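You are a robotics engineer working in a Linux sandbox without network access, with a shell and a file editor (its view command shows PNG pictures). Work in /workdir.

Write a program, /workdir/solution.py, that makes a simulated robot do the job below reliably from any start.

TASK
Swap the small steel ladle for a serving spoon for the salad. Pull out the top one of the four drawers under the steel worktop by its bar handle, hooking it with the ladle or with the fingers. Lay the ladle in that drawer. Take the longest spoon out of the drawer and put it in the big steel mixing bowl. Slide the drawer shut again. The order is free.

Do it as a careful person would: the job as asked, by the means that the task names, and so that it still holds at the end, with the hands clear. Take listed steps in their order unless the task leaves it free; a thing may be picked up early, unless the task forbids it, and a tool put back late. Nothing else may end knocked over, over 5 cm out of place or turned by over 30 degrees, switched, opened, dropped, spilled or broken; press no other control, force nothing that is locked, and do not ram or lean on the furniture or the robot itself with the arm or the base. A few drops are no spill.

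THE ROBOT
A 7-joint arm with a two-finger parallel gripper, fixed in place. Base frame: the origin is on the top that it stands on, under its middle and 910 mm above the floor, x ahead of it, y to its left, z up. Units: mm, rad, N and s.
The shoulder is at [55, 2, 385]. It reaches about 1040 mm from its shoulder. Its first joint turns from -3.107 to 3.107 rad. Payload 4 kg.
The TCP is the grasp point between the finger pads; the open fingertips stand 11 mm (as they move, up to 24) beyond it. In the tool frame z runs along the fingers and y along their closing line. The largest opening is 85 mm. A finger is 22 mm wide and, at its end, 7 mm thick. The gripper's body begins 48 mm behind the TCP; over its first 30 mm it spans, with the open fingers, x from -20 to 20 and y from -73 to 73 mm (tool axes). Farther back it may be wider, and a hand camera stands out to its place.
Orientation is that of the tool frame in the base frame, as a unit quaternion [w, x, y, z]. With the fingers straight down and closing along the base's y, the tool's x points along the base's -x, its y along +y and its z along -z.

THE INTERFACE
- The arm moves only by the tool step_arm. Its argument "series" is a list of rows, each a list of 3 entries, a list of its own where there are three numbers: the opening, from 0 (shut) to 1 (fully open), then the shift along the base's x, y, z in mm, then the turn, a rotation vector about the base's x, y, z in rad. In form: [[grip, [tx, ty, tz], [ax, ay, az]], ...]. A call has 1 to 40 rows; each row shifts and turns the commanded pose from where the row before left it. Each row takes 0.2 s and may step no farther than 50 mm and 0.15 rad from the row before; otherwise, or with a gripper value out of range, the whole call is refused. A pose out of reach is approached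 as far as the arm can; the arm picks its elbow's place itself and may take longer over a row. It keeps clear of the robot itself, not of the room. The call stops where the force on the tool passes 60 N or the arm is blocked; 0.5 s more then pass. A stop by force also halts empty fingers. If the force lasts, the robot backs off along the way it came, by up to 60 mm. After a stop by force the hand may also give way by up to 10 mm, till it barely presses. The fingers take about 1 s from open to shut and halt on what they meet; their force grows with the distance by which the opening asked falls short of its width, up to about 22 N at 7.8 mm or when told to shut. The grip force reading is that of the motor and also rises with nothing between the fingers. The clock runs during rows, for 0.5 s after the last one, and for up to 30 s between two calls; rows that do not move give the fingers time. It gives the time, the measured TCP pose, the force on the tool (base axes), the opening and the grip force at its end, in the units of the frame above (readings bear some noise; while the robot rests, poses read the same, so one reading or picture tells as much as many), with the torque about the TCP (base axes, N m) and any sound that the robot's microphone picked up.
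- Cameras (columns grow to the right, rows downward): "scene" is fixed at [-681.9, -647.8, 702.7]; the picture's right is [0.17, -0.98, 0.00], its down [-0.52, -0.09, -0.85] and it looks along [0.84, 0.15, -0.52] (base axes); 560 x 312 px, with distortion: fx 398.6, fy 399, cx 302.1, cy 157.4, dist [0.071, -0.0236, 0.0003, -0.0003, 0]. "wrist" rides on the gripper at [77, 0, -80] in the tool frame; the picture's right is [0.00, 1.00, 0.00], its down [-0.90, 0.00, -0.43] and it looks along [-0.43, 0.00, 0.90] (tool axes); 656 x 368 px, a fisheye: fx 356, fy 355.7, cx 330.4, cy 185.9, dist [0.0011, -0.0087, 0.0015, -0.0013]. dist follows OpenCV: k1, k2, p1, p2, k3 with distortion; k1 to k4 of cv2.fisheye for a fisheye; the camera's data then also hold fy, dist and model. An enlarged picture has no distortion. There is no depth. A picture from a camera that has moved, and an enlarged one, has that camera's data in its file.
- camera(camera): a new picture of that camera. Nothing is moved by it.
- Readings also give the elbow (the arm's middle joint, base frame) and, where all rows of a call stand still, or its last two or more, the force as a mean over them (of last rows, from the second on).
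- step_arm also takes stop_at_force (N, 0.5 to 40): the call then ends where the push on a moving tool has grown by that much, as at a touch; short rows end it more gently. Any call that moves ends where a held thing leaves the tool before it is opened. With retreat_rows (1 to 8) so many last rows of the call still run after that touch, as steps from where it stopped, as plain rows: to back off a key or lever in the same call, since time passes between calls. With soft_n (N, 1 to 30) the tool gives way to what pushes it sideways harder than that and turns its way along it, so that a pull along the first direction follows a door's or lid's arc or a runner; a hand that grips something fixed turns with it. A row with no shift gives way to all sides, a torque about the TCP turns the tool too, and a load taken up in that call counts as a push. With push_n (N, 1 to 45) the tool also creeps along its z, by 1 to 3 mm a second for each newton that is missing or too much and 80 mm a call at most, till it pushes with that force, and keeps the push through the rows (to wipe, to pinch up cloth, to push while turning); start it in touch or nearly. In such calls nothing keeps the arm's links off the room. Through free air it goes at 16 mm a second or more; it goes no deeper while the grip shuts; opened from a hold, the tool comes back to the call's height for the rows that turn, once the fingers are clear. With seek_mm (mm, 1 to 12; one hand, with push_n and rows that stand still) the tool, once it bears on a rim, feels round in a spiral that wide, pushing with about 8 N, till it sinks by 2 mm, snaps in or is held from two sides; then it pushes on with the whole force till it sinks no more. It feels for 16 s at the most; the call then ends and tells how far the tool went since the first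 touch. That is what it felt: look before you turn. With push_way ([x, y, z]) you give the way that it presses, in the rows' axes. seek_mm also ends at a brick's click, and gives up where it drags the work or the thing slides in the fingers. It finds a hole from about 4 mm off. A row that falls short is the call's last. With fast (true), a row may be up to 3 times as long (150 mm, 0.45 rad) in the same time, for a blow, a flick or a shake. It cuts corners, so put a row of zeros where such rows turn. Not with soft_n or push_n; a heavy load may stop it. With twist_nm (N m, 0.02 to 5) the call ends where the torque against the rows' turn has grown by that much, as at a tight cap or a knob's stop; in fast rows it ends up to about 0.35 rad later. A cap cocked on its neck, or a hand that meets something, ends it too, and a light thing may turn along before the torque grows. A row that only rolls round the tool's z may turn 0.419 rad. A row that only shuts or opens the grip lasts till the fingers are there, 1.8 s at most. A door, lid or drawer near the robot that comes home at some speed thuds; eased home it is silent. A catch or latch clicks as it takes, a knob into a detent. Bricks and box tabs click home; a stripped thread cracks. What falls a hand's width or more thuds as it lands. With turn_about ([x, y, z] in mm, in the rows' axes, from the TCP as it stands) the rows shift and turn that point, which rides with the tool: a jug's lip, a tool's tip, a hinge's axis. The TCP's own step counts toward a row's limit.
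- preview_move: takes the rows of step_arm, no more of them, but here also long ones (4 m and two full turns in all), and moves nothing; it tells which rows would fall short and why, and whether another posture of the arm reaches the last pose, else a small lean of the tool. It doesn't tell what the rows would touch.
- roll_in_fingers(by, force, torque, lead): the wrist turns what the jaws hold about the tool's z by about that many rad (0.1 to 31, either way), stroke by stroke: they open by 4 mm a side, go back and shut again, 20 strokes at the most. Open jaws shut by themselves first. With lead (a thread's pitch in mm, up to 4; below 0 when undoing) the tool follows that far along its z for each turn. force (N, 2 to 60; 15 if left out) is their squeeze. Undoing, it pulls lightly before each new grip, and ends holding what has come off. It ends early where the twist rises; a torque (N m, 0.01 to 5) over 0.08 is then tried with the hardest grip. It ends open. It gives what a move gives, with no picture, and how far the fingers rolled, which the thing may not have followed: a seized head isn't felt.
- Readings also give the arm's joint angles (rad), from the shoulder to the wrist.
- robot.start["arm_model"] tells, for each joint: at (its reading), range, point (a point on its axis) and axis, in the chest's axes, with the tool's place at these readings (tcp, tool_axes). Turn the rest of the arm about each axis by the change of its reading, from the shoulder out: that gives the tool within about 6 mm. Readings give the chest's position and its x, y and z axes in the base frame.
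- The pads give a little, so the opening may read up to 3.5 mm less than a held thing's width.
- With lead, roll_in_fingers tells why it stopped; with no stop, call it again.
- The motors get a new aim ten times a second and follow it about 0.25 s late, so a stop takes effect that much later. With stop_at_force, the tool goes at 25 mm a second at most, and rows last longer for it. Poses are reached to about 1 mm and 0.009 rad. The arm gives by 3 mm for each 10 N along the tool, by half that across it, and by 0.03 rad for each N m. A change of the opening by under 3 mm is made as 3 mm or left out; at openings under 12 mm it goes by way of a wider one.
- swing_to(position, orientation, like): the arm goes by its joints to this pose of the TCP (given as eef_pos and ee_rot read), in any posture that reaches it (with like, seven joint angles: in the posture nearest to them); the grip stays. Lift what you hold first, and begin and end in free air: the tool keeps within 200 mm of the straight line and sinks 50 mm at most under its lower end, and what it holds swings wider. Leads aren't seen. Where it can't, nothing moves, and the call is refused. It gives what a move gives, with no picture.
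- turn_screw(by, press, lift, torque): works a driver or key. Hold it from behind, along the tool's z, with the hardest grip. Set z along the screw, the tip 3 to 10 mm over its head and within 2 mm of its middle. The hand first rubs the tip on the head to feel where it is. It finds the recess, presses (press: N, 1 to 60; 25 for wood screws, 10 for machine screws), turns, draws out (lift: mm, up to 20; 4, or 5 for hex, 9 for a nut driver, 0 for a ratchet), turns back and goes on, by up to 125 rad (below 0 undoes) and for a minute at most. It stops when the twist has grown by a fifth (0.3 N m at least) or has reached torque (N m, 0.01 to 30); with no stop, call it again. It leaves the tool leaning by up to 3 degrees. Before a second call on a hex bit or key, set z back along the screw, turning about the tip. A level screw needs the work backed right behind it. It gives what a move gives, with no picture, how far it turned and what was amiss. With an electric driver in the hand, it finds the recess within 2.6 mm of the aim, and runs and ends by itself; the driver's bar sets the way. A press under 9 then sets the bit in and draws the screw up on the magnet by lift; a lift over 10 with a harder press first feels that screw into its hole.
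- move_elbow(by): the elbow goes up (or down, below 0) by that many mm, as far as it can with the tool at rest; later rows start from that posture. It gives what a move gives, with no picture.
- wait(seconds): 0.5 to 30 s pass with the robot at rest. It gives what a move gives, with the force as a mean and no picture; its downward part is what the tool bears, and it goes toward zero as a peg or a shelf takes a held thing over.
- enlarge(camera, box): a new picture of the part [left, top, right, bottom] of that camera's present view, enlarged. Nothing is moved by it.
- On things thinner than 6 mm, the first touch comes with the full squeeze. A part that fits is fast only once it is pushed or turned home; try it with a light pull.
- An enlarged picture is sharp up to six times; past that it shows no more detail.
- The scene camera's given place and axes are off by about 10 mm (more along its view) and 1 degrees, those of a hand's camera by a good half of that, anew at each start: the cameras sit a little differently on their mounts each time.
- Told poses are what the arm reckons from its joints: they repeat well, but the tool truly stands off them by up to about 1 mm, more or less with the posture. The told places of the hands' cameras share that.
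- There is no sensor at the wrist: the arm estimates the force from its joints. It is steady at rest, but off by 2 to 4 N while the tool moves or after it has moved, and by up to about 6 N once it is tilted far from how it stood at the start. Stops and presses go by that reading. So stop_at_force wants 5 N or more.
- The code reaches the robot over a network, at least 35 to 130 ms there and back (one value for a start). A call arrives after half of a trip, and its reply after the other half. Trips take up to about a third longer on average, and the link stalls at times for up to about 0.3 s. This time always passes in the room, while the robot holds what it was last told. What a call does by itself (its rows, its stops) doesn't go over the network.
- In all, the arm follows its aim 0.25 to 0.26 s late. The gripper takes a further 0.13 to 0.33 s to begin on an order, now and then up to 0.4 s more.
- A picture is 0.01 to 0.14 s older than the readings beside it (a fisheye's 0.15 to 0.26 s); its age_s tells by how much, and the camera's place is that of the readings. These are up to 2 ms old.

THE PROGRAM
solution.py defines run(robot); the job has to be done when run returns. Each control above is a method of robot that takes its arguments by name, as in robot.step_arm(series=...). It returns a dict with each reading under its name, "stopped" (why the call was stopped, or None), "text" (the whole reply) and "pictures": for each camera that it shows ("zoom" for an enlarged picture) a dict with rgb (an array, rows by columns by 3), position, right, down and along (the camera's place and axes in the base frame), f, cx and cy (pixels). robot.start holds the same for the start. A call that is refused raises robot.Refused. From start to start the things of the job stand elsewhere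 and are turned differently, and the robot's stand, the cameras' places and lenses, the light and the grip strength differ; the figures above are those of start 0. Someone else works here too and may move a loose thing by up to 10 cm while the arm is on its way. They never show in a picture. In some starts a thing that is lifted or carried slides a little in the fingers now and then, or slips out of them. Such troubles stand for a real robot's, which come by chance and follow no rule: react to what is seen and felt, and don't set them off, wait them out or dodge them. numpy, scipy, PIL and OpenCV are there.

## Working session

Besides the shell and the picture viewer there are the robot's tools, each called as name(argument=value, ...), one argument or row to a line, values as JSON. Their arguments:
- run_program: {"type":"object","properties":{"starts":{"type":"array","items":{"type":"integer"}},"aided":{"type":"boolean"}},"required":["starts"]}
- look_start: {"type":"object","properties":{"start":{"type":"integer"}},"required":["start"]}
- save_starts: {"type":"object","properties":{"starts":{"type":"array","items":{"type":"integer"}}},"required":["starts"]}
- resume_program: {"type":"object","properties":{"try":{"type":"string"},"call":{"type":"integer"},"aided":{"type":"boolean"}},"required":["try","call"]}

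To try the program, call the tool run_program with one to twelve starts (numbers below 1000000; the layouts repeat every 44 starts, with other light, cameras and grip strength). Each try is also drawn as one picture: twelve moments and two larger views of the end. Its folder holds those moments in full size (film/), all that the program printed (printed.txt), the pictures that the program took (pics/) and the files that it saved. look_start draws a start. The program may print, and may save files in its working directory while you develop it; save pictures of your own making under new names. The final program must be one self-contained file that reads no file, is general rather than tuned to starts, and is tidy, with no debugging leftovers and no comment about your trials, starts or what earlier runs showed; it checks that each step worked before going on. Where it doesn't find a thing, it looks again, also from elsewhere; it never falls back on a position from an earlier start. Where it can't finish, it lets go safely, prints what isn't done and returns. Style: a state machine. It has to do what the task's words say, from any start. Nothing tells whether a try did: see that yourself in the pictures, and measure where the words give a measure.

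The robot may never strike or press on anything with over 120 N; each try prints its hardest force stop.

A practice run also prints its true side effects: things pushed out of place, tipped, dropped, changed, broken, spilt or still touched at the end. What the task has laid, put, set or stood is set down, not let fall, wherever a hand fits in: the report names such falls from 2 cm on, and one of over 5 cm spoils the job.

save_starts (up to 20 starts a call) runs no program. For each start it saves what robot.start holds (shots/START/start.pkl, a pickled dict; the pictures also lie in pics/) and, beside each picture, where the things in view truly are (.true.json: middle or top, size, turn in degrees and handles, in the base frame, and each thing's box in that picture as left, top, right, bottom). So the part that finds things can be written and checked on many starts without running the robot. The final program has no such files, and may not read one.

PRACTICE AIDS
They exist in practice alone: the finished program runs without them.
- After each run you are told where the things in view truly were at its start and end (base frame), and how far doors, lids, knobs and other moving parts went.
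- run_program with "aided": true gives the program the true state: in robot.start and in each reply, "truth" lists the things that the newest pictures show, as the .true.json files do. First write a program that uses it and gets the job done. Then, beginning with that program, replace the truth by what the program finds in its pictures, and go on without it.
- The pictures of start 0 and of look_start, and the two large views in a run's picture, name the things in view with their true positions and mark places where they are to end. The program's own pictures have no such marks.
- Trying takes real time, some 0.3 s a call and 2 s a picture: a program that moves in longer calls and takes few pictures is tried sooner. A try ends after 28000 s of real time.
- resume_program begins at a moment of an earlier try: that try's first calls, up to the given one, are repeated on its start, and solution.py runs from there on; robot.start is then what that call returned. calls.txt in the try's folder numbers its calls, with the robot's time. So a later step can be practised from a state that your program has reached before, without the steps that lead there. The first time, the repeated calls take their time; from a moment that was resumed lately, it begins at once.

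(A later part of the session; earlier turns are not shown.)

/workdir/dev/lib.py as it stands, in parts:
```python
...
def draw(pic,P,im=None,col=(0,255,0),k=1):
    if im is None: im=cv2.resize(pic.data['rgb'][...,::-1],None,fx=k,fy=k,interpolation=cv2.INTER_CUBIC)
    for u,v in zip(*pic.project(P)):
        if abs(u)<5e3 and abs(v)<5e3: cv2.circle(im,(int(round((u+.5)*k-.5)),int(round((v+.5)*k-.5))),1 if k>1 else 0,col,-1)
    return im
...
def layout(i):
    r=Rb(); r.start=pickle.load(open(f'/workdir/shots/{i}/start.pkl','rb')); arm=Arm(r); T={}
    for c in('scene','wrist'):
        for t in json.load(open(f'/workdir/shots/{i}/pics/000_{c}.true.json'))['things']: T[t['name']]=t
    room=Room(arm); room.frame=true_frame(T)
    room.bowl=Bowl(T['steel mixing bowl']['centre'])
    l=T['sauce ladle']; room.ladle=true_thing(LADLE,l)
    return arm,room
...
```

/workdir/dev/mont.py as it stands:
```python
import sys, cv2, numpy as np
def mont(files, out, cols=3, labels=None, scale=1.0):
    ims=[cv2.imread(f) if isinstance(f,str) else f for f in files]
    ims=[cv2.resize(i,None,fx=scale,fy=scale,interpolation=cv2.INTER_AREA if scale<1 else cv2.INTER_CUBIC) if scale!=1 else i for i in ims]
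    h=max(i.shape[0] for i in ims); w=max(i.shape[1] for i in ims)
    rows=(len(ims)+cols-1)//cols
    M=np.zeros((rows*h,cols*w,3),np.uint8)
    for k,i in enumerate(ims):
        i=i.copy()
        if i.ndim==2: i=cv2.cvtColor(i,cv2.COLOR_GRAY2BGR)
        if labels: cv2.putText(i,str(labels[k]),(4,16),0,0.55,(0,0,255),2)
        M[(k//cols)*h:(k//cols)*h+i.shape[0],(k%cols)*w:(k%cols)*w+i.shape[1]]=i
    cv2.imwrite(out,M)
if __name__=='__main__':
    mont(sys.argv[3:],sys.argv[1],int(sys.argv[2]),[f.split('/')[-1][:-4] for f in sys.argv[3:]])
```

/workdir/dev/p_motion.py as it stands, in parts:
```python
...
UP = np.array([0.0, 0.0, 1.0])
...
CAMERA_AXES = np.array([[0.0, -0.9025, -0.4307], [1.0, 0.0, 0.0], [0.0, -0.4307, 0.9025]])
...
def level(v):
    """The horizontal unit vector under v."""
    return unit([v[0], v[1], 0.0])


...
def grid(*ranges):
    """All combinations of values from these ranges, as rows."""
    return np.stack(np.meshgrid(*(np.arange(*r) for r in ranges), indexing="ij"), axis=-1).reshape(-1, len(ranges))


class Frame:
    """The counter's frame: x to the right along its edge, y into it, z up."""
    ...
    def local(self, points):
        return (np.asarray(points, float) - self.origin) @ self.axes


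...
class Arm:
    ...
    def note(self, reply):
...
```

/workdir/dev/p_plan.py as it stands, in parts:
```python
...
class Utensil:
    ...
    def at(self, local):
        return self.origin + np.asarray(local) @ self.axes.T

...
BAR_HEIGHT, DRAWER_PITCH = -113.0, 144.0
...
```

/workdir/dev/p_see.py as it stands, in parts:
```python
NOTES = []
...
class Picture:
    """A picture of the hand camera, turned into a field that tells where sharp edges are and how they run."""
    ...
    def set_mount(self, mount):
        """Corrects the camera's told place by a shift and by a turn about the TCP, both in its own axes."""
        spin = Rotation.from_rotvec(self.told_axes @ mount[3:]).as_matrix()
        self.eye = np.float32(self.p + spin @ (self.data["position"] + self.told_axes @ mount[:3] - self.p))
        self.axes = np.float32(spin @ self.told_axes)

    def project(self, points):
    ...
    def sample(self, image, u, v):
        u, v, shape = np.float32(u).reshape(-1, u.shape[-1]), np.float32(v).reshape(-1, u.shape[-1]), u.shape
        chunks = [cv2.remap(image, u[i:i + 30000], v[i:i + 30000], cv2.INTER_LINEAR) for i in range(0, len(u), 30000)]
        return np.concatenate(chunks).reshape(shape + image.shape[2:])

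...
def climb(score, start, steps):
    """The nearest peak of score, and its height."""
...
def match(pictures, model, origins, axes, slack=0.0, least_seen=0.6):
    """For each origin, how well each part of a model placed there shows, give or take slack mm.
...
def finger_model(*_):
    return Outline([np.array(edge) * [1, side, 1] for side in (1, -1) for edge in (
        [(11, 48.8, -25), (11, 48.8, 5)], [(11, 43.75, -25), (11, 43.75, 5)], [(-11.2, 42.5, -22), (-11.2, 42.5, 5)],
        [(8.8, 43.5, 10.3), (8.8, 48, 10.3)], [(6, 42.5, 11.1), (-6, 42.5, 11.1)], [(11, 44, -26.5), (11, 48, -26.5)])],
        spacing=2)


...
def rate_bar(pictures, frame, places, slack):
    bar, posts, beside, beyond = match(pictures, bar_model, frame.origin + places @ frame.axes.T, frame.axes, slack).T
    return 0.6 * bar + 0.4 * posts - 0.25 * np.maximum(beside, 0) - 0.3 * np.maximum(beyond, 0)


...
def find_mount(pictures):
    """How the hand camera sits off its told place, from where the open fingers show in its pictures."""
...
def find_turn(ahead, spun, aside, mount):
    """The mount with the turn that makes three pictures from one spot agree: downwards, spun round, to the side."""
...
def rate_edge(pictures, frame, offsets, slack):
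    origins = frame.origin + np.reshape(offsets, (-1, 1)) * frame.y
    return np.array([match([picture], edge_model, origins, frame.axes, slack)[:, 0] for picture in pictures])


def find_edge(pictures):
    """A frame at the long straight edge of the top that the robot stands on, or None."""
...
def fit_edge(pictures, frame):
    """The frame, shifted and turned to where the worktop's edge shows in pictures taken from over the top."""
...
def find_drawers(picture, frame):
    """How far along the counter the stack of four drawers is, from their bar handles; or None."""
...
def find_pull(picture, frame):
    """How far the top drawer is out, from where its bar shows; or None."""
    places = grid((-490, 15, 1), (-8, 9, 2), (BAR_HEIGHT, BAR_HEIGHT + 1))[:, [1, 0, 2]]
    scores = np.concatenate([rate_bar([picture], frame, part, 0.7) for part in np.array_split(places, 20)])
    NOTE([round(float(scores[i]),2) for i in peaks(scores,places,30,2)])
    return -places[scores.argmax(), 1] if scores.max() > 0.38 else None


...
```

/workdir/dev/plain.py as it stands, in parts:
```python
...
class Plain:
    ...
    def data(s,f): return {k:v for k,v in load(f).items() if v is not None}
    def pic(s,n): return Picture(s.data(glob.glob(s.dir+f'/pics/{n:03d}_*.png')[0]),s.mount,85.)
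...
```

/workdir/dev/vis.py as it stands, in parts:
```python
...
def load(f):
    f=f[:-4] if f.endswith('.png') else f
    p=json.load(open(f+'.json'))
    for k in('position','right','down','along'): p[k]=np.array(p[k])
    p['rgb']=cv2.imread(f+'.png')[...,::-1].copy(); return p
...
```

View /workdir/dev/m.png

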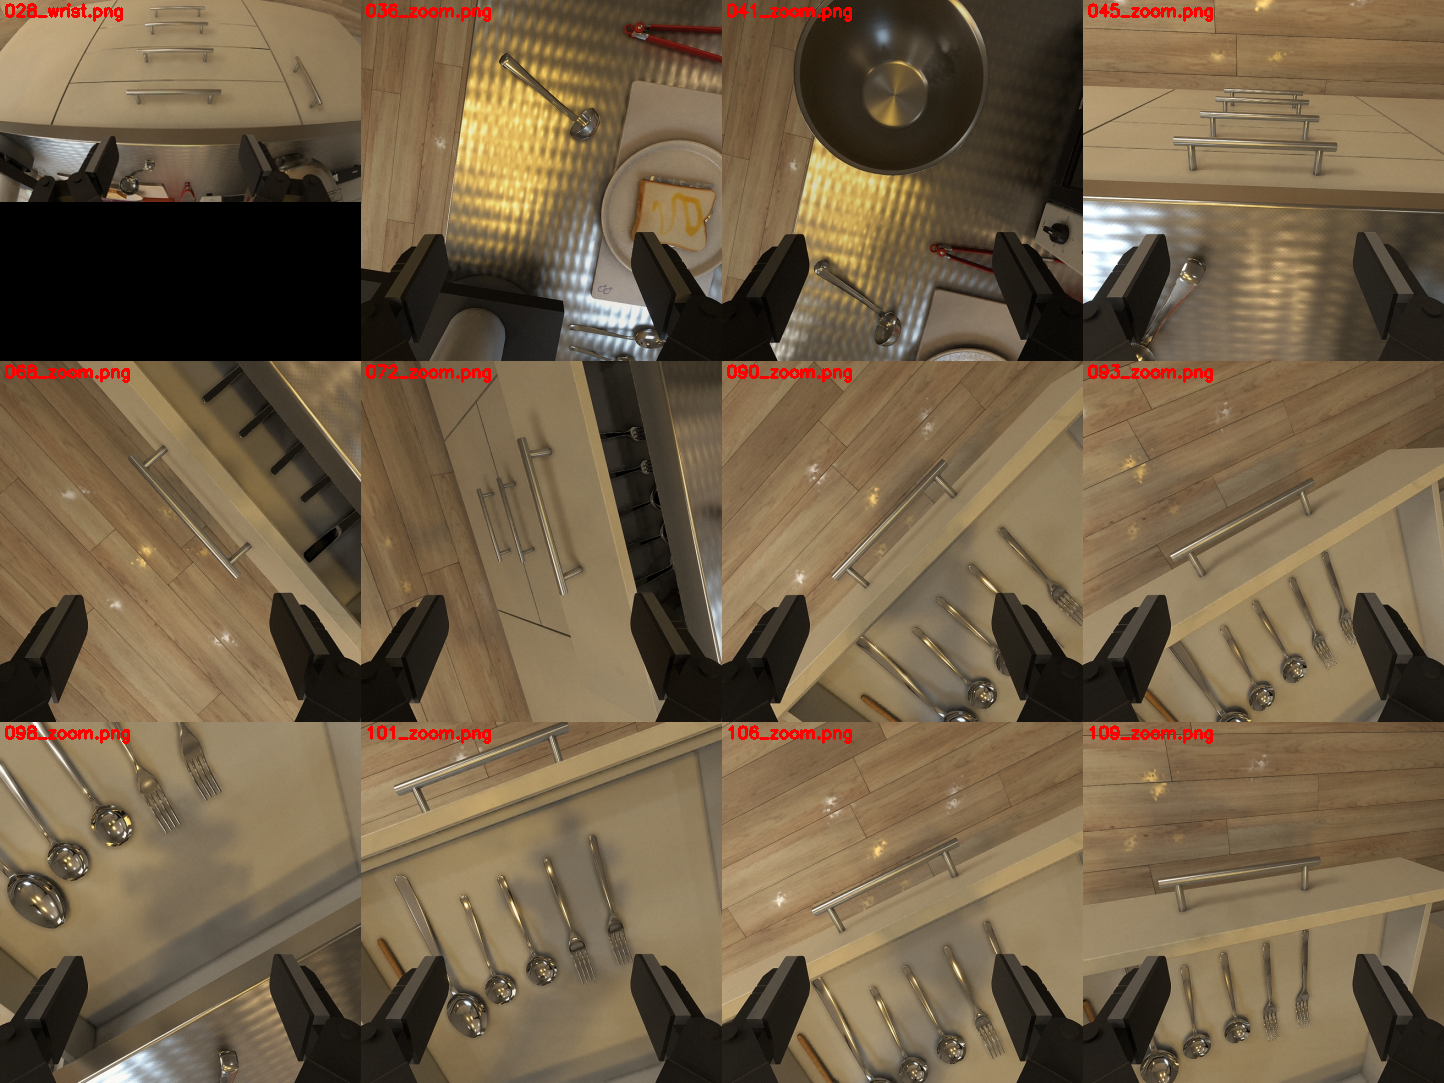

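```bash
cd /workdir; cat dev/plain.py
```

```text
"""replays of tries that saved no finds"""
exec(open('/workdir/dev/lib.py').read())
class Plain:
    def __init__(s,r,pulled):
        s.dir=sorted(glob.glob(f'/workdir/runs/*{r}'))[-1]; s.start=int(s.dir.split('start')[1]); s.arm,s.room=layout(s.start%44); s.room.pulled=pulled
        f=f'/tmp/mount{s.start}.pkl'; W=sorted(glob.glob(s.dir+'/pics/*wrist.png'))
        if not os.path.exists(f):
            shots=[s.data(x) for x in W[1:6]]; m=find_mount([Picture(x,np.zeros(6),None) for x in shots[:3]+[s.data(W[0])]])
            *down,aside,spun=(Picture(x,m,85.) for x in shots); m=find_turn(down[-1],spun,aside,m); pickle.dump(m,open(f,'wb'))
        s.mount=pickle.load(open(f,'rb'))
    def data(s,f): return {k:v for k,v in load(f).items() if v is not None}
    def pic(s,n): return Picture(s.data(glob.glob(s.dir+f'/pics/{n:03d}_*.png')[0]),s.mount,85.)
def parts(p,room,z,g): return match([unhidden(p,room,z)],functools.partial(utensil_model,g.shape,7.),g.origin,g.axes,1.)[0]
```

```bash
cd /workdir; cat > /tmp/r1068.py <<'E'
exec(open('/workdir/dev/plain.py').read())
R=Plain('061_start1068',0); print('mount',R.mount.round(3)); TF=R.room.frame
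down=[R.pic(n) for n in(6,10,13,23)]; F=find_edge(down); print('edge',TF.local(F.origin).round(1),np.degrees(np.arcsin(F.y@TF.x)).round(2))
al=find_drawers(R.pic(28),F); F=Frame(F.at(al,0,0),F.y); print('drawers',TF.local(F.origin).round(1),NOTES[-1])
F=fit_edge([R.pic(36),R.pic(41)],F); print('fit',TF.local(F.origin).round(1),np.degrees(np.arcsin(F.y@TF.x)).round(2))
for n in(45,68,72,90,93,101,106,109):
    p=R.pic(n); a=find_pull(p,F); na=NOTES[-1]; b=find_pull(p,TF); nb=NOTES[-1]
    out={45:0,68:120,72:120}.get(n,464)
    pl=grid((-25,26,1),(-out-20,-out+21,1),(BAR_HEIGHT,BAR_HEIGHT+1)); s=rate_bar([p],F,pl,.7); k=s.argmax()
    print(n,a,na,'| true frame',b,nb,'| free',pl[k],s[k].round(2),match([p],bar_model,F.origin+pl[k]@F.axes.T,F.axes,.7).round(2))
E
OMP_NUM_THREADS=1 timeout 300 python /tmp/r1068.py
```

```text
mount [ 2.3390e+00  8.0300e-01 -1.2597e+01  4.0000e-03  1.1000e-02  3.4000e-02]
edge [546.9  -8.    0. ] 1.4
drawers [-9.8  5.5  0. ] [0.4, 0.17, 0.13]
fit [-9.8  4.6  0. ] 1.57
45 5.0 [0.6, 0.16] | true frame -1.0 [0.59, 0.17] | free [   8.   -5. -113.] 0.6 [[0.65 0.57 0.07 0.01]]
68 None [0.3, 0.13] | true frame 110.0 [0.47, 0.12] | free [  16. -115. -113.] 0.46 [[0.54 0.51 0.05 0.17]]
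72 111.0 [0.53, 0.19] | true frame 107.0 [0.59, 0.18] | free [  15. -111. -113.] 0.65 [[ 0.73  0.54 -0.04  0.01]]
90 None [0.25, 0.15] | true frame 463.0 [0.54, 0.18] | free [  22. -466. -113.] 0.57 [[0.69 0.56 0.07 0.18]]
93 None [0.26, 0.11] | true frame 462.0 [0.43, 0.19] | free [  19. -468. -113.] 0.49 [[0.61 0.56 0.16 0.19]]
101 None [0.3, 0.2] | true frame 458.0 [0.52, 0.18] | free [  14. -461. -113.] 0.53 [[0.64 0.48 0.1  0.06]]
106 None [0.29, 0.17] | true frame 464.0 [0.54, 0.18] | free [  20. -467. -113.] 0.57 [[0.7  0.56 0.07 0.19]]
109 None [0.29, 0.13] | true frame 462.0 [0.47, 0.18] | free [  18. -468. -113.] 0.5 [[0.61 0.56 0.18 0.16]]
```

```bash
cd /workdir; cat > /tmp/r1068b.py <<'E'
exec(open('/workdir/dev/plain.py').read())
R=Plain('061_start1068',0); TF=R.room.frame
W=sorted(glob.glob(R.dir+'/pics/*wrist.png')); shots=[R.data(x) for x in W[1:6]]
m=find_mount([Picture(x,np.zeros(6),None) for x in shots[:3]+[R.data(W[0])]]); print('fingers',m.round(3))
*down,aside,spun=(Picture(x,m,85.) for x in shots); ahead=down[-1]
points = (ahead.eye * [1, 1, 0] + grid((-360, 360, 4), (-360, 360, 4), (0, 1))).reshape(180, 180, 3)
def likeness(other, angles):
    views = []
    for picture in (ahead, other):
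        picture.set_mount([*m[:3], *angles]); views.append(picture.sample(picture.texture * picture.fields[0][..., 2], *picture.project(points)))
    a, b = (view * (views[0] * views[1] != 0) for view in views)
    return np.sum(a * b) / np.sqrt(np.sum(a * a) * np.sum(b * b) + 1e-9)
print('spun',likeness(spun,R.mount[3:]))
print([(round(x,3),round(float(likeness(aside,[*R.mount[3:5],x])),2)) for x in np.arange(-.05,.07,.004)])
for r in np.arange(-.02,.06,.005):
    R.mount[5]=r; P=[R.pic(n) for n in(6,10,13,23,36,41,45)]
    print(round(r,3),rate_edge(P,TF,np.arange(-10,10,.5),.7).max(axis=1).round(2))
mont(W[1:6],'/workdir/dev/m.png',3,None,.7)
E
OMP_NUM_THREADS=1 timeout 300 python /tmp/r1068b.py
```

```text
fingers [  2.339   0.803 -12.597   0.      0.      0.013]
spun 0.16328295
[(np.float64(-0.05), -0.22), (np.float64(-0.046), -0.25), (np.float64(-0.042), -0.28), (np.float64(-0.038), -0.31), (np.float64(-0.034), -0.34), (np.float64(-0.03), -0.35), (np.float64(-0.026), -0.35), (np.float64(-0.022), -0.33), (np.float64(-0.018), -0.29), (np.float64(-0.014), -0.26), (np.float64(-0.01), -0.22), (np.float64(-0.006), -0.19), (np.float64(-0.002), -0.14), (np.float64(0.002), -0.07), (np.float64(0.006), 0.0), (np.float64(0.01), 0.07), (np.float64(0.014), 0.13), (np.float64(0.018), 0.19), (np.float64(0.022), 0.24), (np.float64(0.026), 0.28), (np.float64(0.03), 0.32), (np.float64(0.034), 0.33), (np.float64(0.038), 0.33), (np.float64(0.042), 0.33), (np.float64(0.046), 0.33), (np.float64(0.05), 0.31), (np.float64(0.054), 0.29), (np.float64(0.058), 0.26), (np.float64(0.062), 0.22), (np.float64(0.066), 0.18)]
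-0.02 [0.23 0.28 0.18 0.13 0.17 0.11 0.18]
-0.015 [0.27 0.3  0.22 0.16 0.17 0.12 0.2 ]
-0.01 [0.32 0.31 0.28 0.22 0.19 0.13 0.23]
-0.005 [0.38 0.33 0.35 0.28 0.23 0.13 0.27]
0.0 [0.41 0.36 0.39 0.32 0.29 0.13 0.29]
0.005 [0.39 0.51 0.35 0.31 0.32 0.13 0.29]
0.01 [0.39 0.56 0.34 0.44 0.33 0.12 0.28]
0.015 [0.36 0.45 0.34 0.4  0.28 0.12 0.28]
0.02 [0.34 0.35 0.33 0.3  0.27 0.11 0.27]
0.025 [0.28 0.34 0.26 0.27 0.22 0.1  0.23]
0.03 [0.22 0.33 0.22 0.23 0.18 0.09 0.22]
0.035 [0.19 0.29 0.21 0.23 0.14 0.09 0.19]
0.04 [0.18 0.25 0.19 0.21 0.14 0.09 0.17]
0.045 [0.16 0.22 0.19 0.19 0.14 0.08 0.16]
0.05 [0.15 0.21 0.2  0.16 0.14 0.07 0.14]
0.055 [0.14 0.19 0.2  0.14 0.13 0.07 0.13]
```

View /workdir/dev/m.png

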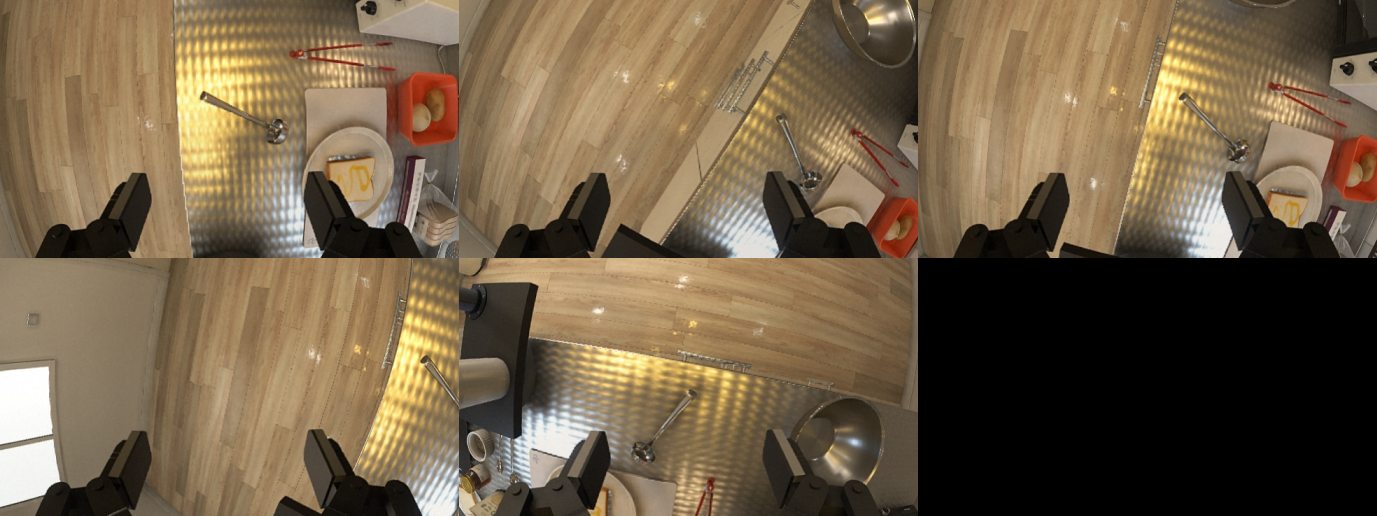

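```bash
cd /workdir; cat > /tmp/r1068c.py <<'E'
exec(open('/tmp/r1068b.py').read().split("print('spun'")[0])
T=np.arange(-.05,.0501,.002)
A=np.array([[likeness(spun,[a,b,0]) for a in T] for b in T]); k=np.unravel_index(A.argmax(),A.shape); print(A.max(),T[k[1]],T[k[0]])
im=cv2.resize(np.uint8(np.clip(A/A.max()*127+127,0,255)),None,fx=8,fy=8,interpolation=0)
V=[]
for picture in(ahead,spun,aside):
    picture.set_mount([*m[:3],T[k[1]],T[k[0]],0.007]); P=(ahead.eye * [1, 1, 0] + grid((-360, 360, 1.5), (-360, 360, 1.5), (0, 1))).reshape(480,480,3)
    V.append(np.uint8(np.clip(picture.sample(picture.texture*picture.fields[0][...,2],*picture.project(P))*1270+127,0,255)))
cv2.imwrite('/workdir/dev/m.png',np.hstack([np.dstack([cv2.resize(im,(480,480))]*3),np.dstack([V[0],V[1],V[1]]),np.dstack([V[0],V[2],V[2]])]))
for s in shots: print(s['position'],s.get('age_s'))
E
OMP_NUM_THREADS=1 timeout 300 python /tmp/r1068c.py; sed -n 1,25p runs/061_start1068/calls.txt | tr '\n' ';'
```

```text
fingers [  2.339   0.803 -12.597   0.      0.      0.013]
0.88076055 0.004000000000000045 0.01000000000000005
[489.  -16.5 521.7] 0.175
[423.6 227.6 521.7] 0.178
[474.8 110.8 521.3] 0.198
[472.8 118.3 525.6] 0.185
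[473.7 106.1 520.7] 0.178
1 3.3 s swing_to;2 6.5 s swing_to;3 9.8 s swing_to;4 10.8 s wait;5 10.9 s camera;6 13.1 s swing_to;7 14.2 s wait;8 14.3 s camera;9 15.9 s step_arm;10 16.9 s wait;11 17.0 s camera;12 21.4 s swing_to;13 23.3 s swing_to;14 24.4 s wait;15 24.4 s camera;16 27.1 s swing_to;17 29.7 s swing_to;18 30.8 s wait;19 30.9 s camera;20 41.9 s swing_to;21 44.3 s swing_to;22 45.4 s wait;23 45.5 s camera;24 48.6 s swing_to;25 50.7 s swing_to;
```

View /workdir/dev/m.png

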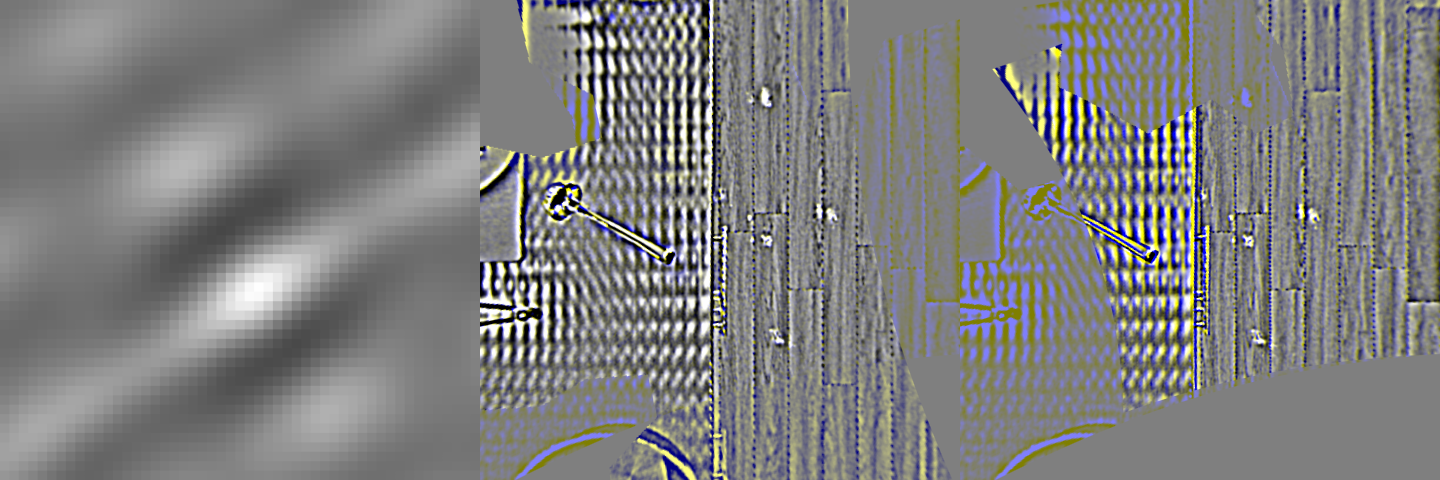

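```bash
cd /workdir; cat > /tmp/calib.py <<'E'
exec(open('/workdir/dev/plain.py').read())
def data(f): return {k:v for k,v in load(f).items() if v is not None}
D=sorted(glob.glob('/workdir/runs/06[01]_*')); part=int(sys.argv[1])
for d in D[part::2]:
    W=sorted(glob.glob(d+'/pics/*wrist.png')); shots=[data(x) for x in W[1:6]]
    m=find_mount([Picture(x,np.zeros(6),None) for x in shots[:3]+[data(W[0])]])
    *down,aside,spun=(Picture(x,m,85.) for x in shots); ahead=down[-1]; M=find_turn(ahead,spun,aside,m); note=NOTES[-1]
    points = (ahead.eye * [1, 1, 0] + grid((-360, 360, 4), (-360, 360, 4), (0, 1))).reshape(180, 180, 3)
    side=level(aside.axes[:,2]*[1,1,0]-ahead.axes[:,2]*[1,1,0])
    def like(roll,dz=0,sh=0):
        views = []
        for picture in (ahead, aside):
            picture.set_mount([*M[:2],M[2]+dz,*M[3:5],roll]); views.append(picture.sample(picture.texture * picture.fields[0][..., 2], *picture.project(points+(picture is aside)*sh*side)))
        a, b = (view * (views[0] * views[1] != 0) for view in views)
        return np.sum(a * b) / np.sqrt(np.sum(a * a) * np.sum(b * b) + 1e-9)
    G=grid((-.03,.031,.004),(-12,12.1,1.5)); s=[like(r,0,x) for r,x in G]; b,q=climb(lambda x:like(x[0],0,x[1]),G[np.argmax(s)],[.002,1])
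    print(d[-4:],'shift',m[:3].round(1),'tilt',M[3:5].round(4),'roll fingers %.4f turn %.4f like %.2f | 2D roll %.4f shift %.1f like %.2f'%(m[5],M[5],note[2],*b,q),flush=True)
E
export OMP_NUM_THREADS=1; (timeout 500 python /tmp/calib.py 0 > /tmp/c0.txt 2>&1 &); timeout 500 python /tmp/calib.py 1 > /tmp/c1.txt 2>&1; sleep 8; cat /tmp/c0.txt /tmp/c1.txt | sort
```

```text
1047 shift [ 0.1 -2.4 -9.3] tilt [-0.0078 -0.0084] roll fingers -0.0062 turn -0.0015 like 0.88 | 2D roll -0.0022 shift 0.8 like 0.91
1048 shift [-0.6 -1.6  1.1] tilt [0.0004 0.0058] roll fingers -0.0024 turn -0.0055 like 0.87 | 2D roll -0.0048 shift 0.4 like 0.88
1049 shift [1.3 3.  4.2] tilt [-0.0088  0.0048] roll fingers -0.0010 turn -0.0060 like 0.83 | 2D roll -0.0020 shift 1.4 like 0.93
1050 shift [-4.8  3.6 -4.6] tilt [-0.0021  0.002 ] roll fingers -0.0028 turn 0.0025 like 0.88 | 2D roll 0.0020 shift -0.2 like 0.88
1051 shift [ 1.9 -3.7 -8. ] tilt [-0.0103 -0.0032] roll fingers -0.0084 turn -0.0085 like 0.86 | 2D roll -0.0091 shift 0.2 like 0.86
1052 shift [0.1 1.6 5.9] tilt [-0.0065  0.0075] roll fingers 0.0127 turn 0.0115 like 0.84 | 2D roll 0.0121 shift 1.0 like 0.90
1053 shift [4.3 0.1 3.6] tilt [ 0.0044 -0.0015] roll fingers 0.0099 turn 0.0120 like 0.88 | 2D roll 0.0137 shift 1.0 like 0.93
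1054 shift [-8.3  0.2 -0.9] tilt [-0.0022 -0.0097] roll fingers -0.0075 turn -0.0025 like 0.93 | 2D roll -0.0033 shift 0.4 like 0.94
1055 shift [-3.3  4.9  5.8] tilt [0.0091 0.0017] roll fingers 0.0008 turn -0.0015 like 0.91 | 2D roll -0.0013 shift 0.4 like 0.92
1056 shift [-1.  -3.7 -2.6] tilt [ 0.0043 -0.0032] roll fingers 0.0065 turn 0.0090 like 0.89 | 2D roll 0.0107 shift 0.9 like 0.93
1057 shift [ 1.3 -0.3  7.6] tilt [-0.0126 -0.0042] roll fingers 0.0004 turn 0.0035 like 0.89 | 2D roll 0.0039 shift 0.7 like 0.91
1058 shift [ 2.6 -0.3 -5.7] tilt [0.0032 0.0016] roll fingers -0.0043 turn -0.0060 like 0.88 | 2D roll -0.0048 shift 0.9 like 0.92
1059 shift [ 5.8 -2.5  1.4] tilt [0.0044 0.0012] roll fingers -0.0038 turn -0.0045 like 0.91 | 2D roll -0.0038 shift 0.9 like 0.94
1060 shift [-0.2  8.1  4.7] tilt [-0.0165  0.0021] roll fingers -0.0078 turn -0.0080 like 0.92 | 2D roll -0.0082 shift 0.6 like 0.94
1061 shift [1.9 4.  0. ] tilt [-0.0105  0.0016] roll fingers -0.0108 turn -0.0125 like 0.91 | 2D roll -0.0123 shift 1.0 like 0.94
1062 shift [-0.2  0.9  2. ] tilt [0.0039 0.0069] roll fingers 0.0141 turn 0.0145 like 0.89 | 2D roll 0.0145 shift 0.9 like 0.94
1063 shift [-1.8 -1.9 -6.8] tilt [-0.0096  0.0063] roll fingers 0.0099 turn 0.0085 like 0.91 | 2D roll 0.0080 shift 0.2 like 0.90
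1064 shift [-2.8  1.   4.1] tilt [ 0.0065 -0.0034] roll fingers -0.0008 turn 0.0010 like 0.84 | 2D roll 0.0027 shift 1.0 like 0.89
1065 shift [ 5.6 -3.1 17.6] tilt [0.0019 0.0036] roll fingers 0.0106 turn 0.0115 like 0.92 | 2D roll 0.0125 shift 0.8 like 0.95
1066 shift [ 5.2 -0.5  3.5] tilt [-0.0012  0.0044] roll fingers 0.0095 turn 0.0090 like 0.88 | 2D roll 0.0088 shift -0.5 like 0.89
1067 shift [7.1 2.7 1.3] tilt [-0.0032  0.0025] roll fingers 0.0122 turn 0.0115 like 0.92 | 2D roll 0.0115 shift -0.1 like 0.92
1068 shift [  2.3   0.8 -12.6] tilt [0.0036 0.0108] roll fingers 0.0131 turn 0.0335 like 0.34 | 2D roll 0.0058 shift 4.9 like 0.83
1069 shift [-3.6 -2.2 12.9] tilt [-0.0025  0.006 ] roll fingers 0.0082 turn 0.0040 like 0.86 | 2D roll 0.0083 shift 1.1 like 0.91
1070 shift [-2.3 -3.   9.5] tilt [-0.0004  0.0026] roll fingers -0.0068 turn -0.0075 like 0.88 | 2D roll -0.0080 shift 0.5 like 0.90
```

```bash
cd /workdir; cat > /tmp/r1068d.py <<'E'
exec(open('/workdir/dev/plain.py').read())
def data(f): return {k:v for k,v in load(f).items() if v is not None}
ims=[]
for name in('061_start1068','060_start1047','061_start1065'):
    W=sorted(glob.glob(f'/workdir/runs/{name}/pics/*wrist.png')); shots=[data(x) for x in W[1:6]]
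    pictures=[Picture(x,np.zeros(6),None) for x in shots[:3]+[data(W[0])]]
    def score(shifts, roll, slack=0.0):
        total = 0
        for picture in pictures:
            picture.set_mount([0, 0, 0, 0, 0, roll]); origins = picture.p - shifts @ picture.told_axes.T
            total = total + match([picture], finger_model, origins, picture.R, slack)[:, 0]
        return total / len(pictures)
    m=find_mount(pictures); print(name,m.round(3),score(m[:3],m[5]).round(2)); row=[]
    for dz in range(-8,13,2):
        S=m[:3]+grid((-3,3.1,.25),(-4,4.1,.25),(dz,dz+1)); best=max(((score(S,r).max(),S[score(S,r).argmax()],r) for r in m[5]+np.arange(-.012,.0121,.004)),key=lambda t:t[0]); row.append(best)
        print('   ',dz,round(float(best[0]),2),best[1].round(1),round(best[2],3))
    if not ims:
        for sh,r in((m[:3],m[5]),row[7][1:]):
            p=pictures[2]; p.set_mount([*sh,0,0,r]); im=draw(p,p.p+finger_model().points@p.R.T,k=5); ims.append(im[1150:1750,650:2700])
cv2.imwrite('/workdir/dev/m.png',cv2.resize(np.vstack(ims),None,fx=.7,fy=.7,interpolation=cv2.INTER_AREA))
E
OMP_NUM_THREADS=1 timeout 500 python /tmp/r1068d.py
```

```text
061_start1068 [  2.339   0.803 -12.597   0.      0.      0.013] [0.78]
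    -8 0.48 [  2.3   4.6 -20.6] 0.013
    -6 0.53 [  2.3   3.6 -18.6] 0.013
    -4 0.56 [  2.3   2.8 -16.6] 0.013
    -2 0.61 [  2.1   1.6 -14.6] 0.001
    0 0.78 [  2.3   0.8 -12.6] 0.013
    2 0.61 [  2.1  -0.2 -10.6] 0.005
    4 0.55 [ 2.3 -0.9 -8.6] 0.013
    6 0.52 [ 2.3 -1.9 -6.6] 0.013
    8 0.48 [ 2.1 -2.9 -4.6] 0.005
    10 0.3 [ 4.1 -0.9 -2.6] 0.025
    12 0.28 [ 4.1 -1.7 -0.6] 0.025
060_start1047 [ 8.500e-02 -2.400e+00 -9.346e+00  0.000e+00  0.000e+00 -6.000e-03] [0.78]
    -8 0.48 [  0.3   1.3 -17.3] 0.006
    -6 0.52 [  0.1   0.3 -15.3] -0.006
    -4 0.56 [  0.1  -0.4 -13.3] -0.006
    -2 0.62 [  0.3  -1.4 -11.3] 0.006
    0 0.78 [ 0.1 -2.4 -9.3] -0.006
    2 0.62 [ 0.3 -3.4 -7.3] 0.002
    4 0.55 [ 0.3 -4.4 -5.3] 0.002
    6 0.53 [ 0.1 -5.2 -3.3] -0.006
    8 0.49 [ 0.1 -6.2 -1.3] -0.006
    10 0.32 [-1.9 -4.2  0.7] -0.018
    12 0.31 [-2.7 -3.9  2.7] -0.018
061_start1065 [ 5.6350e+00 -3.1410e+00  1.7586e+01  0.0000e+00  0.0000e+00  1.1000e-02] [0.75]
    -8 0.45 [5.9 0.9 9.6] 0.019
    -6 0.5 [ 5.6 -0.4 11.6] 0.011
    -4 0.55 [ 5.6 -1.1 13.6] 0.011
    -2 0.59 [ 5.6 -2.1 15.6] 0.011
    0 0.75 [ 5.6 -3.1 17.6] 0.011
    2 0.61 [ 5.9 -3.9 19.6] 0.019
    4 0.59 [ 5.9 -4.9 21.6] 0.019
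    6 0.6 [ 5.9 -5.9 23.6] 0.019
    8 0.58 [ 5.9 -6.9 25.6] 0.019
    10 0.42 [ 3.4 -5.4 27.6] 0.003
    12 0.4 [ 2.9 -5.1 29.6] 0.015
```

View /workdir/dev/m.png

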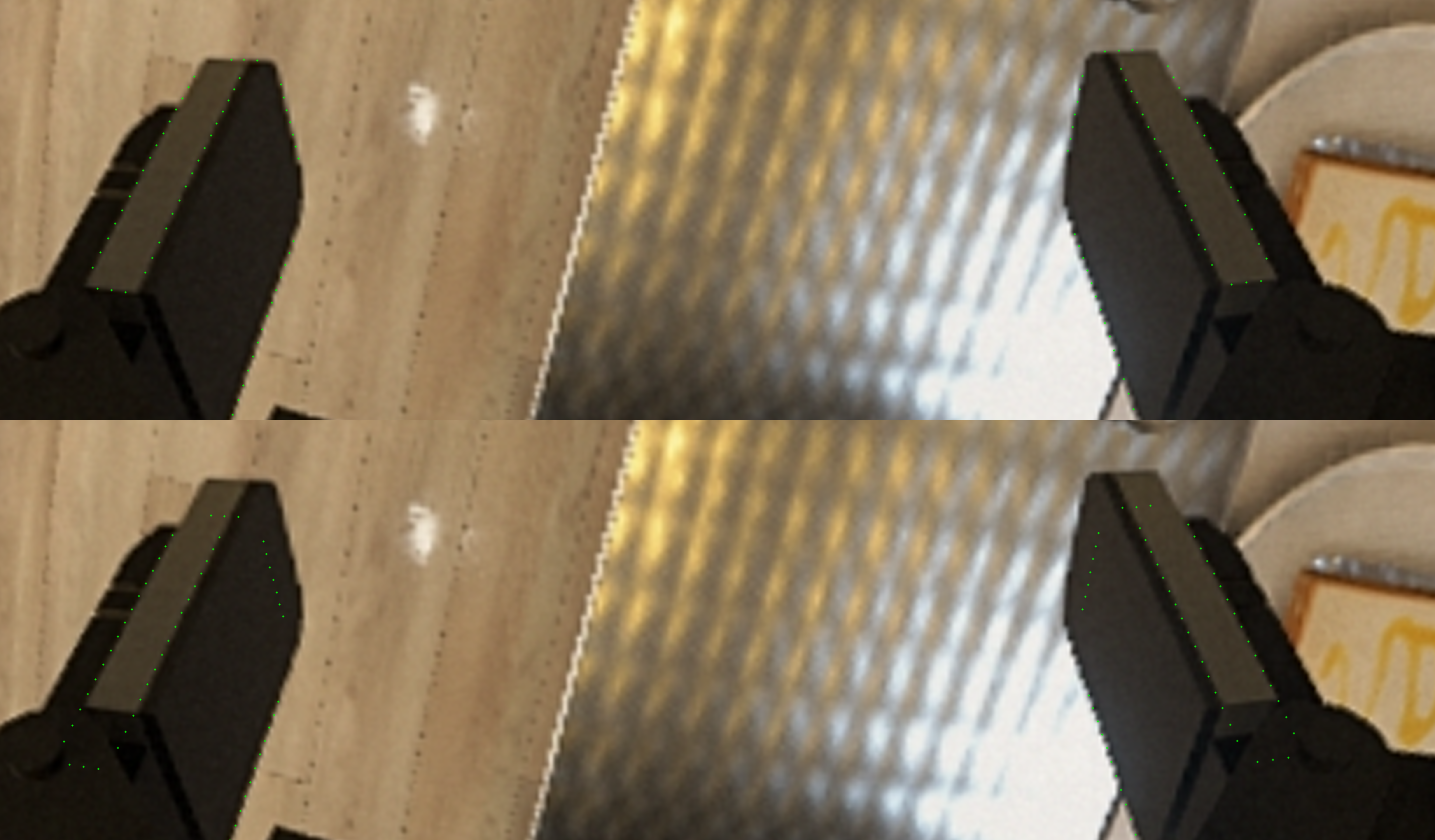

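```bash
cd /workdir; cat > solution.py <<'E'
import numpy as np
def run(robot):
    for i in range(3):
        r = robot.camera(camera='wrist'); p=r['pictures']['wrist']
        print(r['clock'], r['eef_pos'], r['ee_rot'], r['joint angles'], r['ft_force'], r['elbow'], np.round(p['along'],4))
        robot.wait(seconds=1.0)
E
cat runs/061_start1068/pics/018_wrist.json | tr -d ' \n' | cut -c1-600
```

```text
{"position":[472.8,118.3,525.6],"right":[0.2032,-0.773,-0.601],"down":[-0.9383,-0.3291,0.1061],"along":[-0.2798,0.5423,-0.7922],"f":356.0,"cx":330.4,"cy":185.9,"fy":355.7,"dist":[0.0011,-0.0087,0.0015,-0.0013],"model":"fisheye","age_s":0.185}
```

resume_program(
  try="061_start1068",
  call=14,
)

```text
start 1068: the program crashed; ended at 24 s after 1 calls; force stops 0; side effects: none; picture: runs/062_start1068/film.png
truly, at the start (base frame, mm): top drawer middle [550.0, -127.0, -131.0], slid to 0.0 (shut 0.0, open 475.0); sauce ladle middle [454.0, -46.0, 30.0], turned -118.0 degrees; steel mixing bowl middle [832.0, -25.0, 63.0], turned -86.0 degrees
truly, at the end (base frame, mm): top drawer middle [550.0, -127.0, -131.0], slid to 0.0 (shut 0.0, open 475.0); sauce ladle middle [454.0, -46.0, 30.0], turned -118.0 degrees; steel mixing bowl middle [832.0, -25.0, 63.0], turned -86.0 degrees
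truly, parts that move: top drawer slides from 0 (shut) to 475 (open) mm: 0 at the start, 0 to 0 on the way, 0 at the end
Traceback (most recent call last):
  File "solution.py", line 5, in run
    print(r['clock'], r['eef_pos'], r['ee_rot'], r['joint angles'], r['ft_force'], r['elbow'], np.round(p['along'],4))
          ~^^^^^^^^^
KeyError: 'clock'
```

```bash
cd /workdir; cat > solution.py <<'E'
import numpy as np
def run(robot):
    for i in range(3):
        r = robot.camera(camera='wrist'); p=r['pictures']['wrist']
        print(np.round(p['position'],1), np.round(p['along'],4))
        r = robot.wait(seconds=1.0)
        print(r['eef_pos'], r['ee_rot'], r['joint angles'], r['ft_force'], r['elbow'])
E
```

```text
(no output)
```

resume_program(
  try="061_start1068",
  call=14,
)

```text
start 1068: the program ran to its end; ended at 29 s after 6 calls; force stops 0; side effects: none; picture: runs/063_start1068/film.png
truly, at the start (base frame, mm): top drawer middle [550.0, -127.0, -131.0], slid to 0.0 (shut 0.0, open 475.0); sauce ladle middle [454.0, -46.0, 30.0], turned -118.0 degrees; steel mixing bowl middle [832.0, -25.0, 63.0], turned -86.0 degrees
truly, at the end (base frame, mm): top drawer middle [550.0, -127.0, -131.0], slid to 0.0 (shut 0.0, open 475.0); sauce ladle middle [454.0, -46.0, 30.0], turned -118.0 degrees; steel mixing bowl middle [832.0, -25.0, 63.0], turned -86.0 degrees
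truly, parts that move: top drawer slides from 0 (shut) to 475 (open) mm: 0 at the start, 0 to 0 on the way, 0 at the end
[473.  118.2 525.8] [-0.2797  0.5421 -0.7924]
[412.4, 159.5, 452.4] [-0.33, 0.935, 0.072, 0.106] [0.143, 0.033, 0.274, 1.923, -0.77, 1.22, 0.574] [-1.3, -3.2, 1.3] [76.1, -3.0, 804.9]
[473.  118.2 525.8] [-0.2797  0.5421 -0.7924]
[412.4, 159.5, 452.4] [-0.33, 0.935, 0.072, 0.106] [0.143, 0.033, 0.274, 1.923, -0.77, 1.22, 0.574] [-1.4, -3.1, 1.3] [76.1, -3.0, 804.9]
[473.  118.2 525.8] [-0.2797  0.5421 -0.7924]
[412.3, 159.5, 452.4] [-0.33, 0.935, 0.072, 0.106] [0.143, 0.033, 0.274, 1.923, -0.77, 1.22, 0.574] [-1.4, -3.3, 1.4] [76.1, -3.0, 804.9]
```

```bash
cd /workdir; ls runs/063_start1068/pics; python - <<'E'
import cv2,glob,numpy as np
a=cv2.imread('/workdir/runs/061_start1068/pics/018_wrist.png',0).astype(np.float32)
for f in sorted(glob.glob('/workdir/runs/063_start1068/pics/*wrist.png')):
    b=cv2.imread(f,0).astype(np.float32); print(f[-14:],cv2.phaseCorrelate(a[20:220,250:650],b[20:220,250:650]),np.abs(a-b).mean())
E
cat > /tmp/r1068e.py <<'E'
exec(open('/tmp/r1068b.py').read().split("print('spun'")[0])
# free rotation of the sideways picture, floor and worktop apart
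for name,ys in(('top',(-60,20)),('floor',(-700,-60))):
    pass
M=[*m[:3],.0036,.0108,.007]
for name,z,sel in(('top',0,lambda y:y>30),('floor',-910,lambda y:y<-100)):
    k=(520-z)/520; P=(ahead.eye*[1,1,0]+k*grid((-360,360,3),(-360,360,3),(0,1))+z*UP).reshape(240,240,3); mask=sel(TF.local(P)[...,1])
    ahead.set_mount(M); aside.set_mount(M); A=ahead.sample(ahead.texture*ahead.fields[0][...,2],*ahead.project(P))*mask
    def like(x):
        B=aside.sample(aside.texture*aside.fields[0][...,2],*aside.project(P+k*np.array([x[0],x[1],0]))); a,b=A*(B!=0),B*(A!=0); return (a*b).sum()/np.sqrt((a*a).sum()*(b*b).sum())
    G=grid((-9,9.1,1),(-9,9.1,1)); b,q=climb(like,max(G,key=like),[.5,.5]); print(name,(b/520).round(4),round(q,2))
print(aside.eye,ahead.eye)
E
OMP_NUM_THREADS=1 timeout 300 python /tmp/r1068e.py
```

```text
020_wrist.json
020_wrist.png
022_wrist.json
022_wrist.png
024_wrist.json
024_wrist.png
/020_wrist.png ((-0.002551595445908106, -0.01096525009295135), 0.9628940021514892) 1.6068026
/022_wrist.png ((-0.02480631620315421, -0.012616270780995364), 0.9567341739654541) 3.1646342
/024_wrist.png ((0.01022581179947224, -0.03314626055173164), 0.9610644818305969) 3.5041714
fingers [  2.339   0.803 -12.597   0.      0.      0.013]
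top [-0.0039  0.0101] 0.94
floor [-0.0007  0.0054] 0.83
[475.46378  109.978226 535.0421  ] [475.51337 109.72998 534.1012 ]
```

```bash
cd /workdir; cat > /tmp/r1068f.py <<'E'
exec(open('/workdir/dev/plain.py').read())
def data(f): return {k:v for k,v in load(f).items() if v is not None}
for name in('061_start1068','060_start1047','061_start1063','061_start1070'):
    d='/workdir/runs/'+name; W=sorted(glob.glob(d+'/pics/*wrist.png')); shots=[data(x) for x in W[1:6]]; TF=layout(int(name[-4:])%44)[1].frame
    m=find_mount([Picture(x,np.zeros(6),None) for x in shots[:3]+[data(W[0])]]); Ps=[Picture(x,m,85.) for x in shots]; M=find_turn(Ps[2],Ps[4],Ps[3],m)
    if name[-4:]=='1068': M[5]=.007
    for p in Ps: p.set_mount(M)
    ahead=Ps[2]; print(name,M.round(3),shots[0]['f'],shots[0]['cx'],[np.round(p.eye).tolist() for p in Ps])
    for i in(0,1,3,4):
        row=[]
        for z,sel in((0,lambda y:y>30),(-910,lambda y:y<-100)):
            k=(520-z)/520; P=(ahead.eye*[1,1,0]+k*grid((-360,360,3),(-360,360,3),(0,1))+z*UP).reshape(240,240,3); mask=sel(TF.local(P)[...,1]); o=Ps[i]
            A=ahead.sample(ahead.texture*ahead.fields[0][...,2],*ahead.project(P))*mask
            def like(x):
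                B=o.sample(o.texture*o.fields[0][...,2],*o.project(P+k*np.array([x[0],x[1],0]))); a,b=A*(B!=0),B*(A!=0); return (a*b).sum()/np.sqrt((a*a).sum()*(b*b).sum())
            G=grid((-7.5,7.6,1.5),(-7.5,7.6,1.5)); b,q=climb(like,max(G,key=like),[.5,.5]); row+=[b.round(1),round(float(q),2)]
        print('  ',i,*row)
E
OMP_NUM_THREADS=1 timeout 500 python /tmp/r1068f.py
```

```text
061_start1068 [ 2.3390e+00  8.0300e-01 -1.2597e+01  4.0000e-03  1.1000e-02  7.0000e-03] 356.0 330.4 [[489.0, -18.0, 534.0], [425.0, 227.0, 534.0], [476.0, 110.0, 534.0], [475.0, 110.0, 535.0], [475.0, 107.0, 533.0]]
   0 [ 0.1 -2. ] 0.35 [-0.6 -0.6] 0.51
   1 [0.5 2.1] 0.49 [0.8 0.9] 0.74
   3 [-2.1  5.2] 0.95 [-0.4  2.8] 0.83
   4 [0.6 1.2] 0.92 [-0.1  1.7] 0.85
060_start1047 [ 8.500e-02 -2.400e+00 -9.346e+00 -8.000e-03 -8.000e-03 -1.000e-03] 356.0 330.4 [[485.0, -89.0, 538.0], [461.0, 166.0, 538.0], [494.0, 39.0, 539.0], [494.0, 40.0, 538.0], [494.0, 41.0, 538.0]]
   0 [1.  0.3] 0.35 [0.1 0. ] 0.27
   1 [0. 0.] 0.5 [-0.1 -0. ] 0.63
   3 [-0.3  0.6] 0.93 [-0.6  0.6] 0.85
   4 [-0.1 -0.3] 0.95 [-0.5 -0.3] 0.85
061_start1063 [-1.843e+00 -1.864e+00 -6.771e+00 -1.000e-02  6.000e-03  9.000e-03] 356.0 330.4 [[486.0, -81.0, 536.0], [456.0, 175.0, 536.0], [490.0, 48.0, 536.0], [490.0, 50.0, 537.0], [487.0, 49.0, 536.0]]
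   0 [ 0.5 -0.2] 0.31 [ 0.4 -0.1] 0.2
   1 [-0.   0.1] 0.47 [0.  0.3] 0.66
   3 [-0.  -0.1] 0.95 [0.  0.2] 0.85
   4 [1. 1.] 0.95 [0.6 1.1] 0.86
061_start1070 [-2.319e+00 -3.049e+00  9.526e+00 -0.000e+00  3.000e-03 -7.000e-03] 356.0 330.4 [[492.0, -16.0, 520.0], [424.0, 232.0, 520.0], [476.0, 113.0, 521.0], [476.0, 114.0, 521.0], [476.0, 112.0, 520.0]]
   0 [ 0.9 -0.1] 0.32 [0.7 0. ] 0.46
   1 [-0.5  0.1] 0.39 [-0.7 -0. ] 0.69
   3 [-0.6  0.2] 0.92 [-0.3  0.5] 0.87
   4 [-0.5 -0.9] 0.92 [-1.  -0.8] 0.87
```

```bash
cd /workdir; cat > /tmp/mounts.py <<'E'
exec(open('/workdir/dev/lib.py').read())
rows=[]
for f in sorted(glob.glob('/workdir/shots/*/start.pkl'),key=lambda f:int(f.split('/')[-2])):
    s=pickle.load(open(f,'rb')); w,x,y,z=s['ee_rot']; R=Rotation.from_quat([x,y,z,w]).as_matrix(); d=s['pictures']['wrist']
    place=R.T@(np.array(d['position'])-s['eef_pos']); A=R.T@np.column_stack([d[k] for k in('right','down','along')])
    rows.append((int(f.split('/')[-2]),tuple(place.round(0)),tuple(Rotation.from_matrix(CAMERA_AXES.T@A).as_rotvec().round(2)+0),d['f'],d['rgb'].shape,s['pictures']['scene']['f']))
C=collections.defaultdict(list)
for r in rows: C[str(np.array(r[1]))+str(np.array(r[2]))+str(r[3:5])].append(r[0])
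for k,v in C.items(): print(k,len(v),v[:20])
E
timeout 200 python /tmp/mounts.py
```

```text
[ 77.   1. -80.][0. 0. 0.](356.0, (368, 656, 3)) 5 [0, 1, 11, 21, 30]
[ 78.   1. -80.][0. 0. 0.](356.0, (368, 656, 3)) 2 [2, 8]
[ 77.   0. -80.][0. 0. 0.](356.0, (368, 656, 3)) 9 [3, 6, 16, 24, 32, 35, 37, 45, 90]
[ 78.   0. -80.][0. 0. 0.](356.0, (368, 656, 3)) 5 [4, 13, 14, 19, 31]
[ 76.  -0. -80.][0. 0. 0.](356.0, (368, 656, 3)) 7 [5, 15, 25, 26, 42, 91, 132]
[ 76.  -0. -81.][0. 0. 0.](356.0, (368, 656, 3)) 1 [7]
[ 77.  -1. -80.][0. 0. 0.](356.0, (368, 656, 3)) 11 [9, 17, 22, 28, 33, 40, 41, 46, 47, 89, 134]
[ 77.  -0. -80.][0. 0. 0.](356.0, (368, 656, 3)) 6 [10, 20, 27, 36, 43, 135]
[ 77.  -0. -78.][0. 0. 0.](356.0, (368, 656, 3)) 1 [12]
[ 78.  -0. -80.][0. 0. 0.](356.0, (368, 656, 3)) 3 [18, 29, 133]
[ 77.  -0. -81.][0. 0. 0.](356.0, (368, 656, 3)) 1 [23]
[ 76.  -0. -78.][0. 0. 0.](356.0, (368, 656, 3)) 1 [34]
[ 76.   0. -80.][0. 0. 0.](356.0, (368, 656, 3)) 1 [38]
[ 76.   0. -77.][0. 0. 0.](356.0, (368, 656, 3)) 1 [39]
[ 77.  -1. -81.][0. 0. 0.](356.0, (368, 656, 3)) 2 [44, 88]
```

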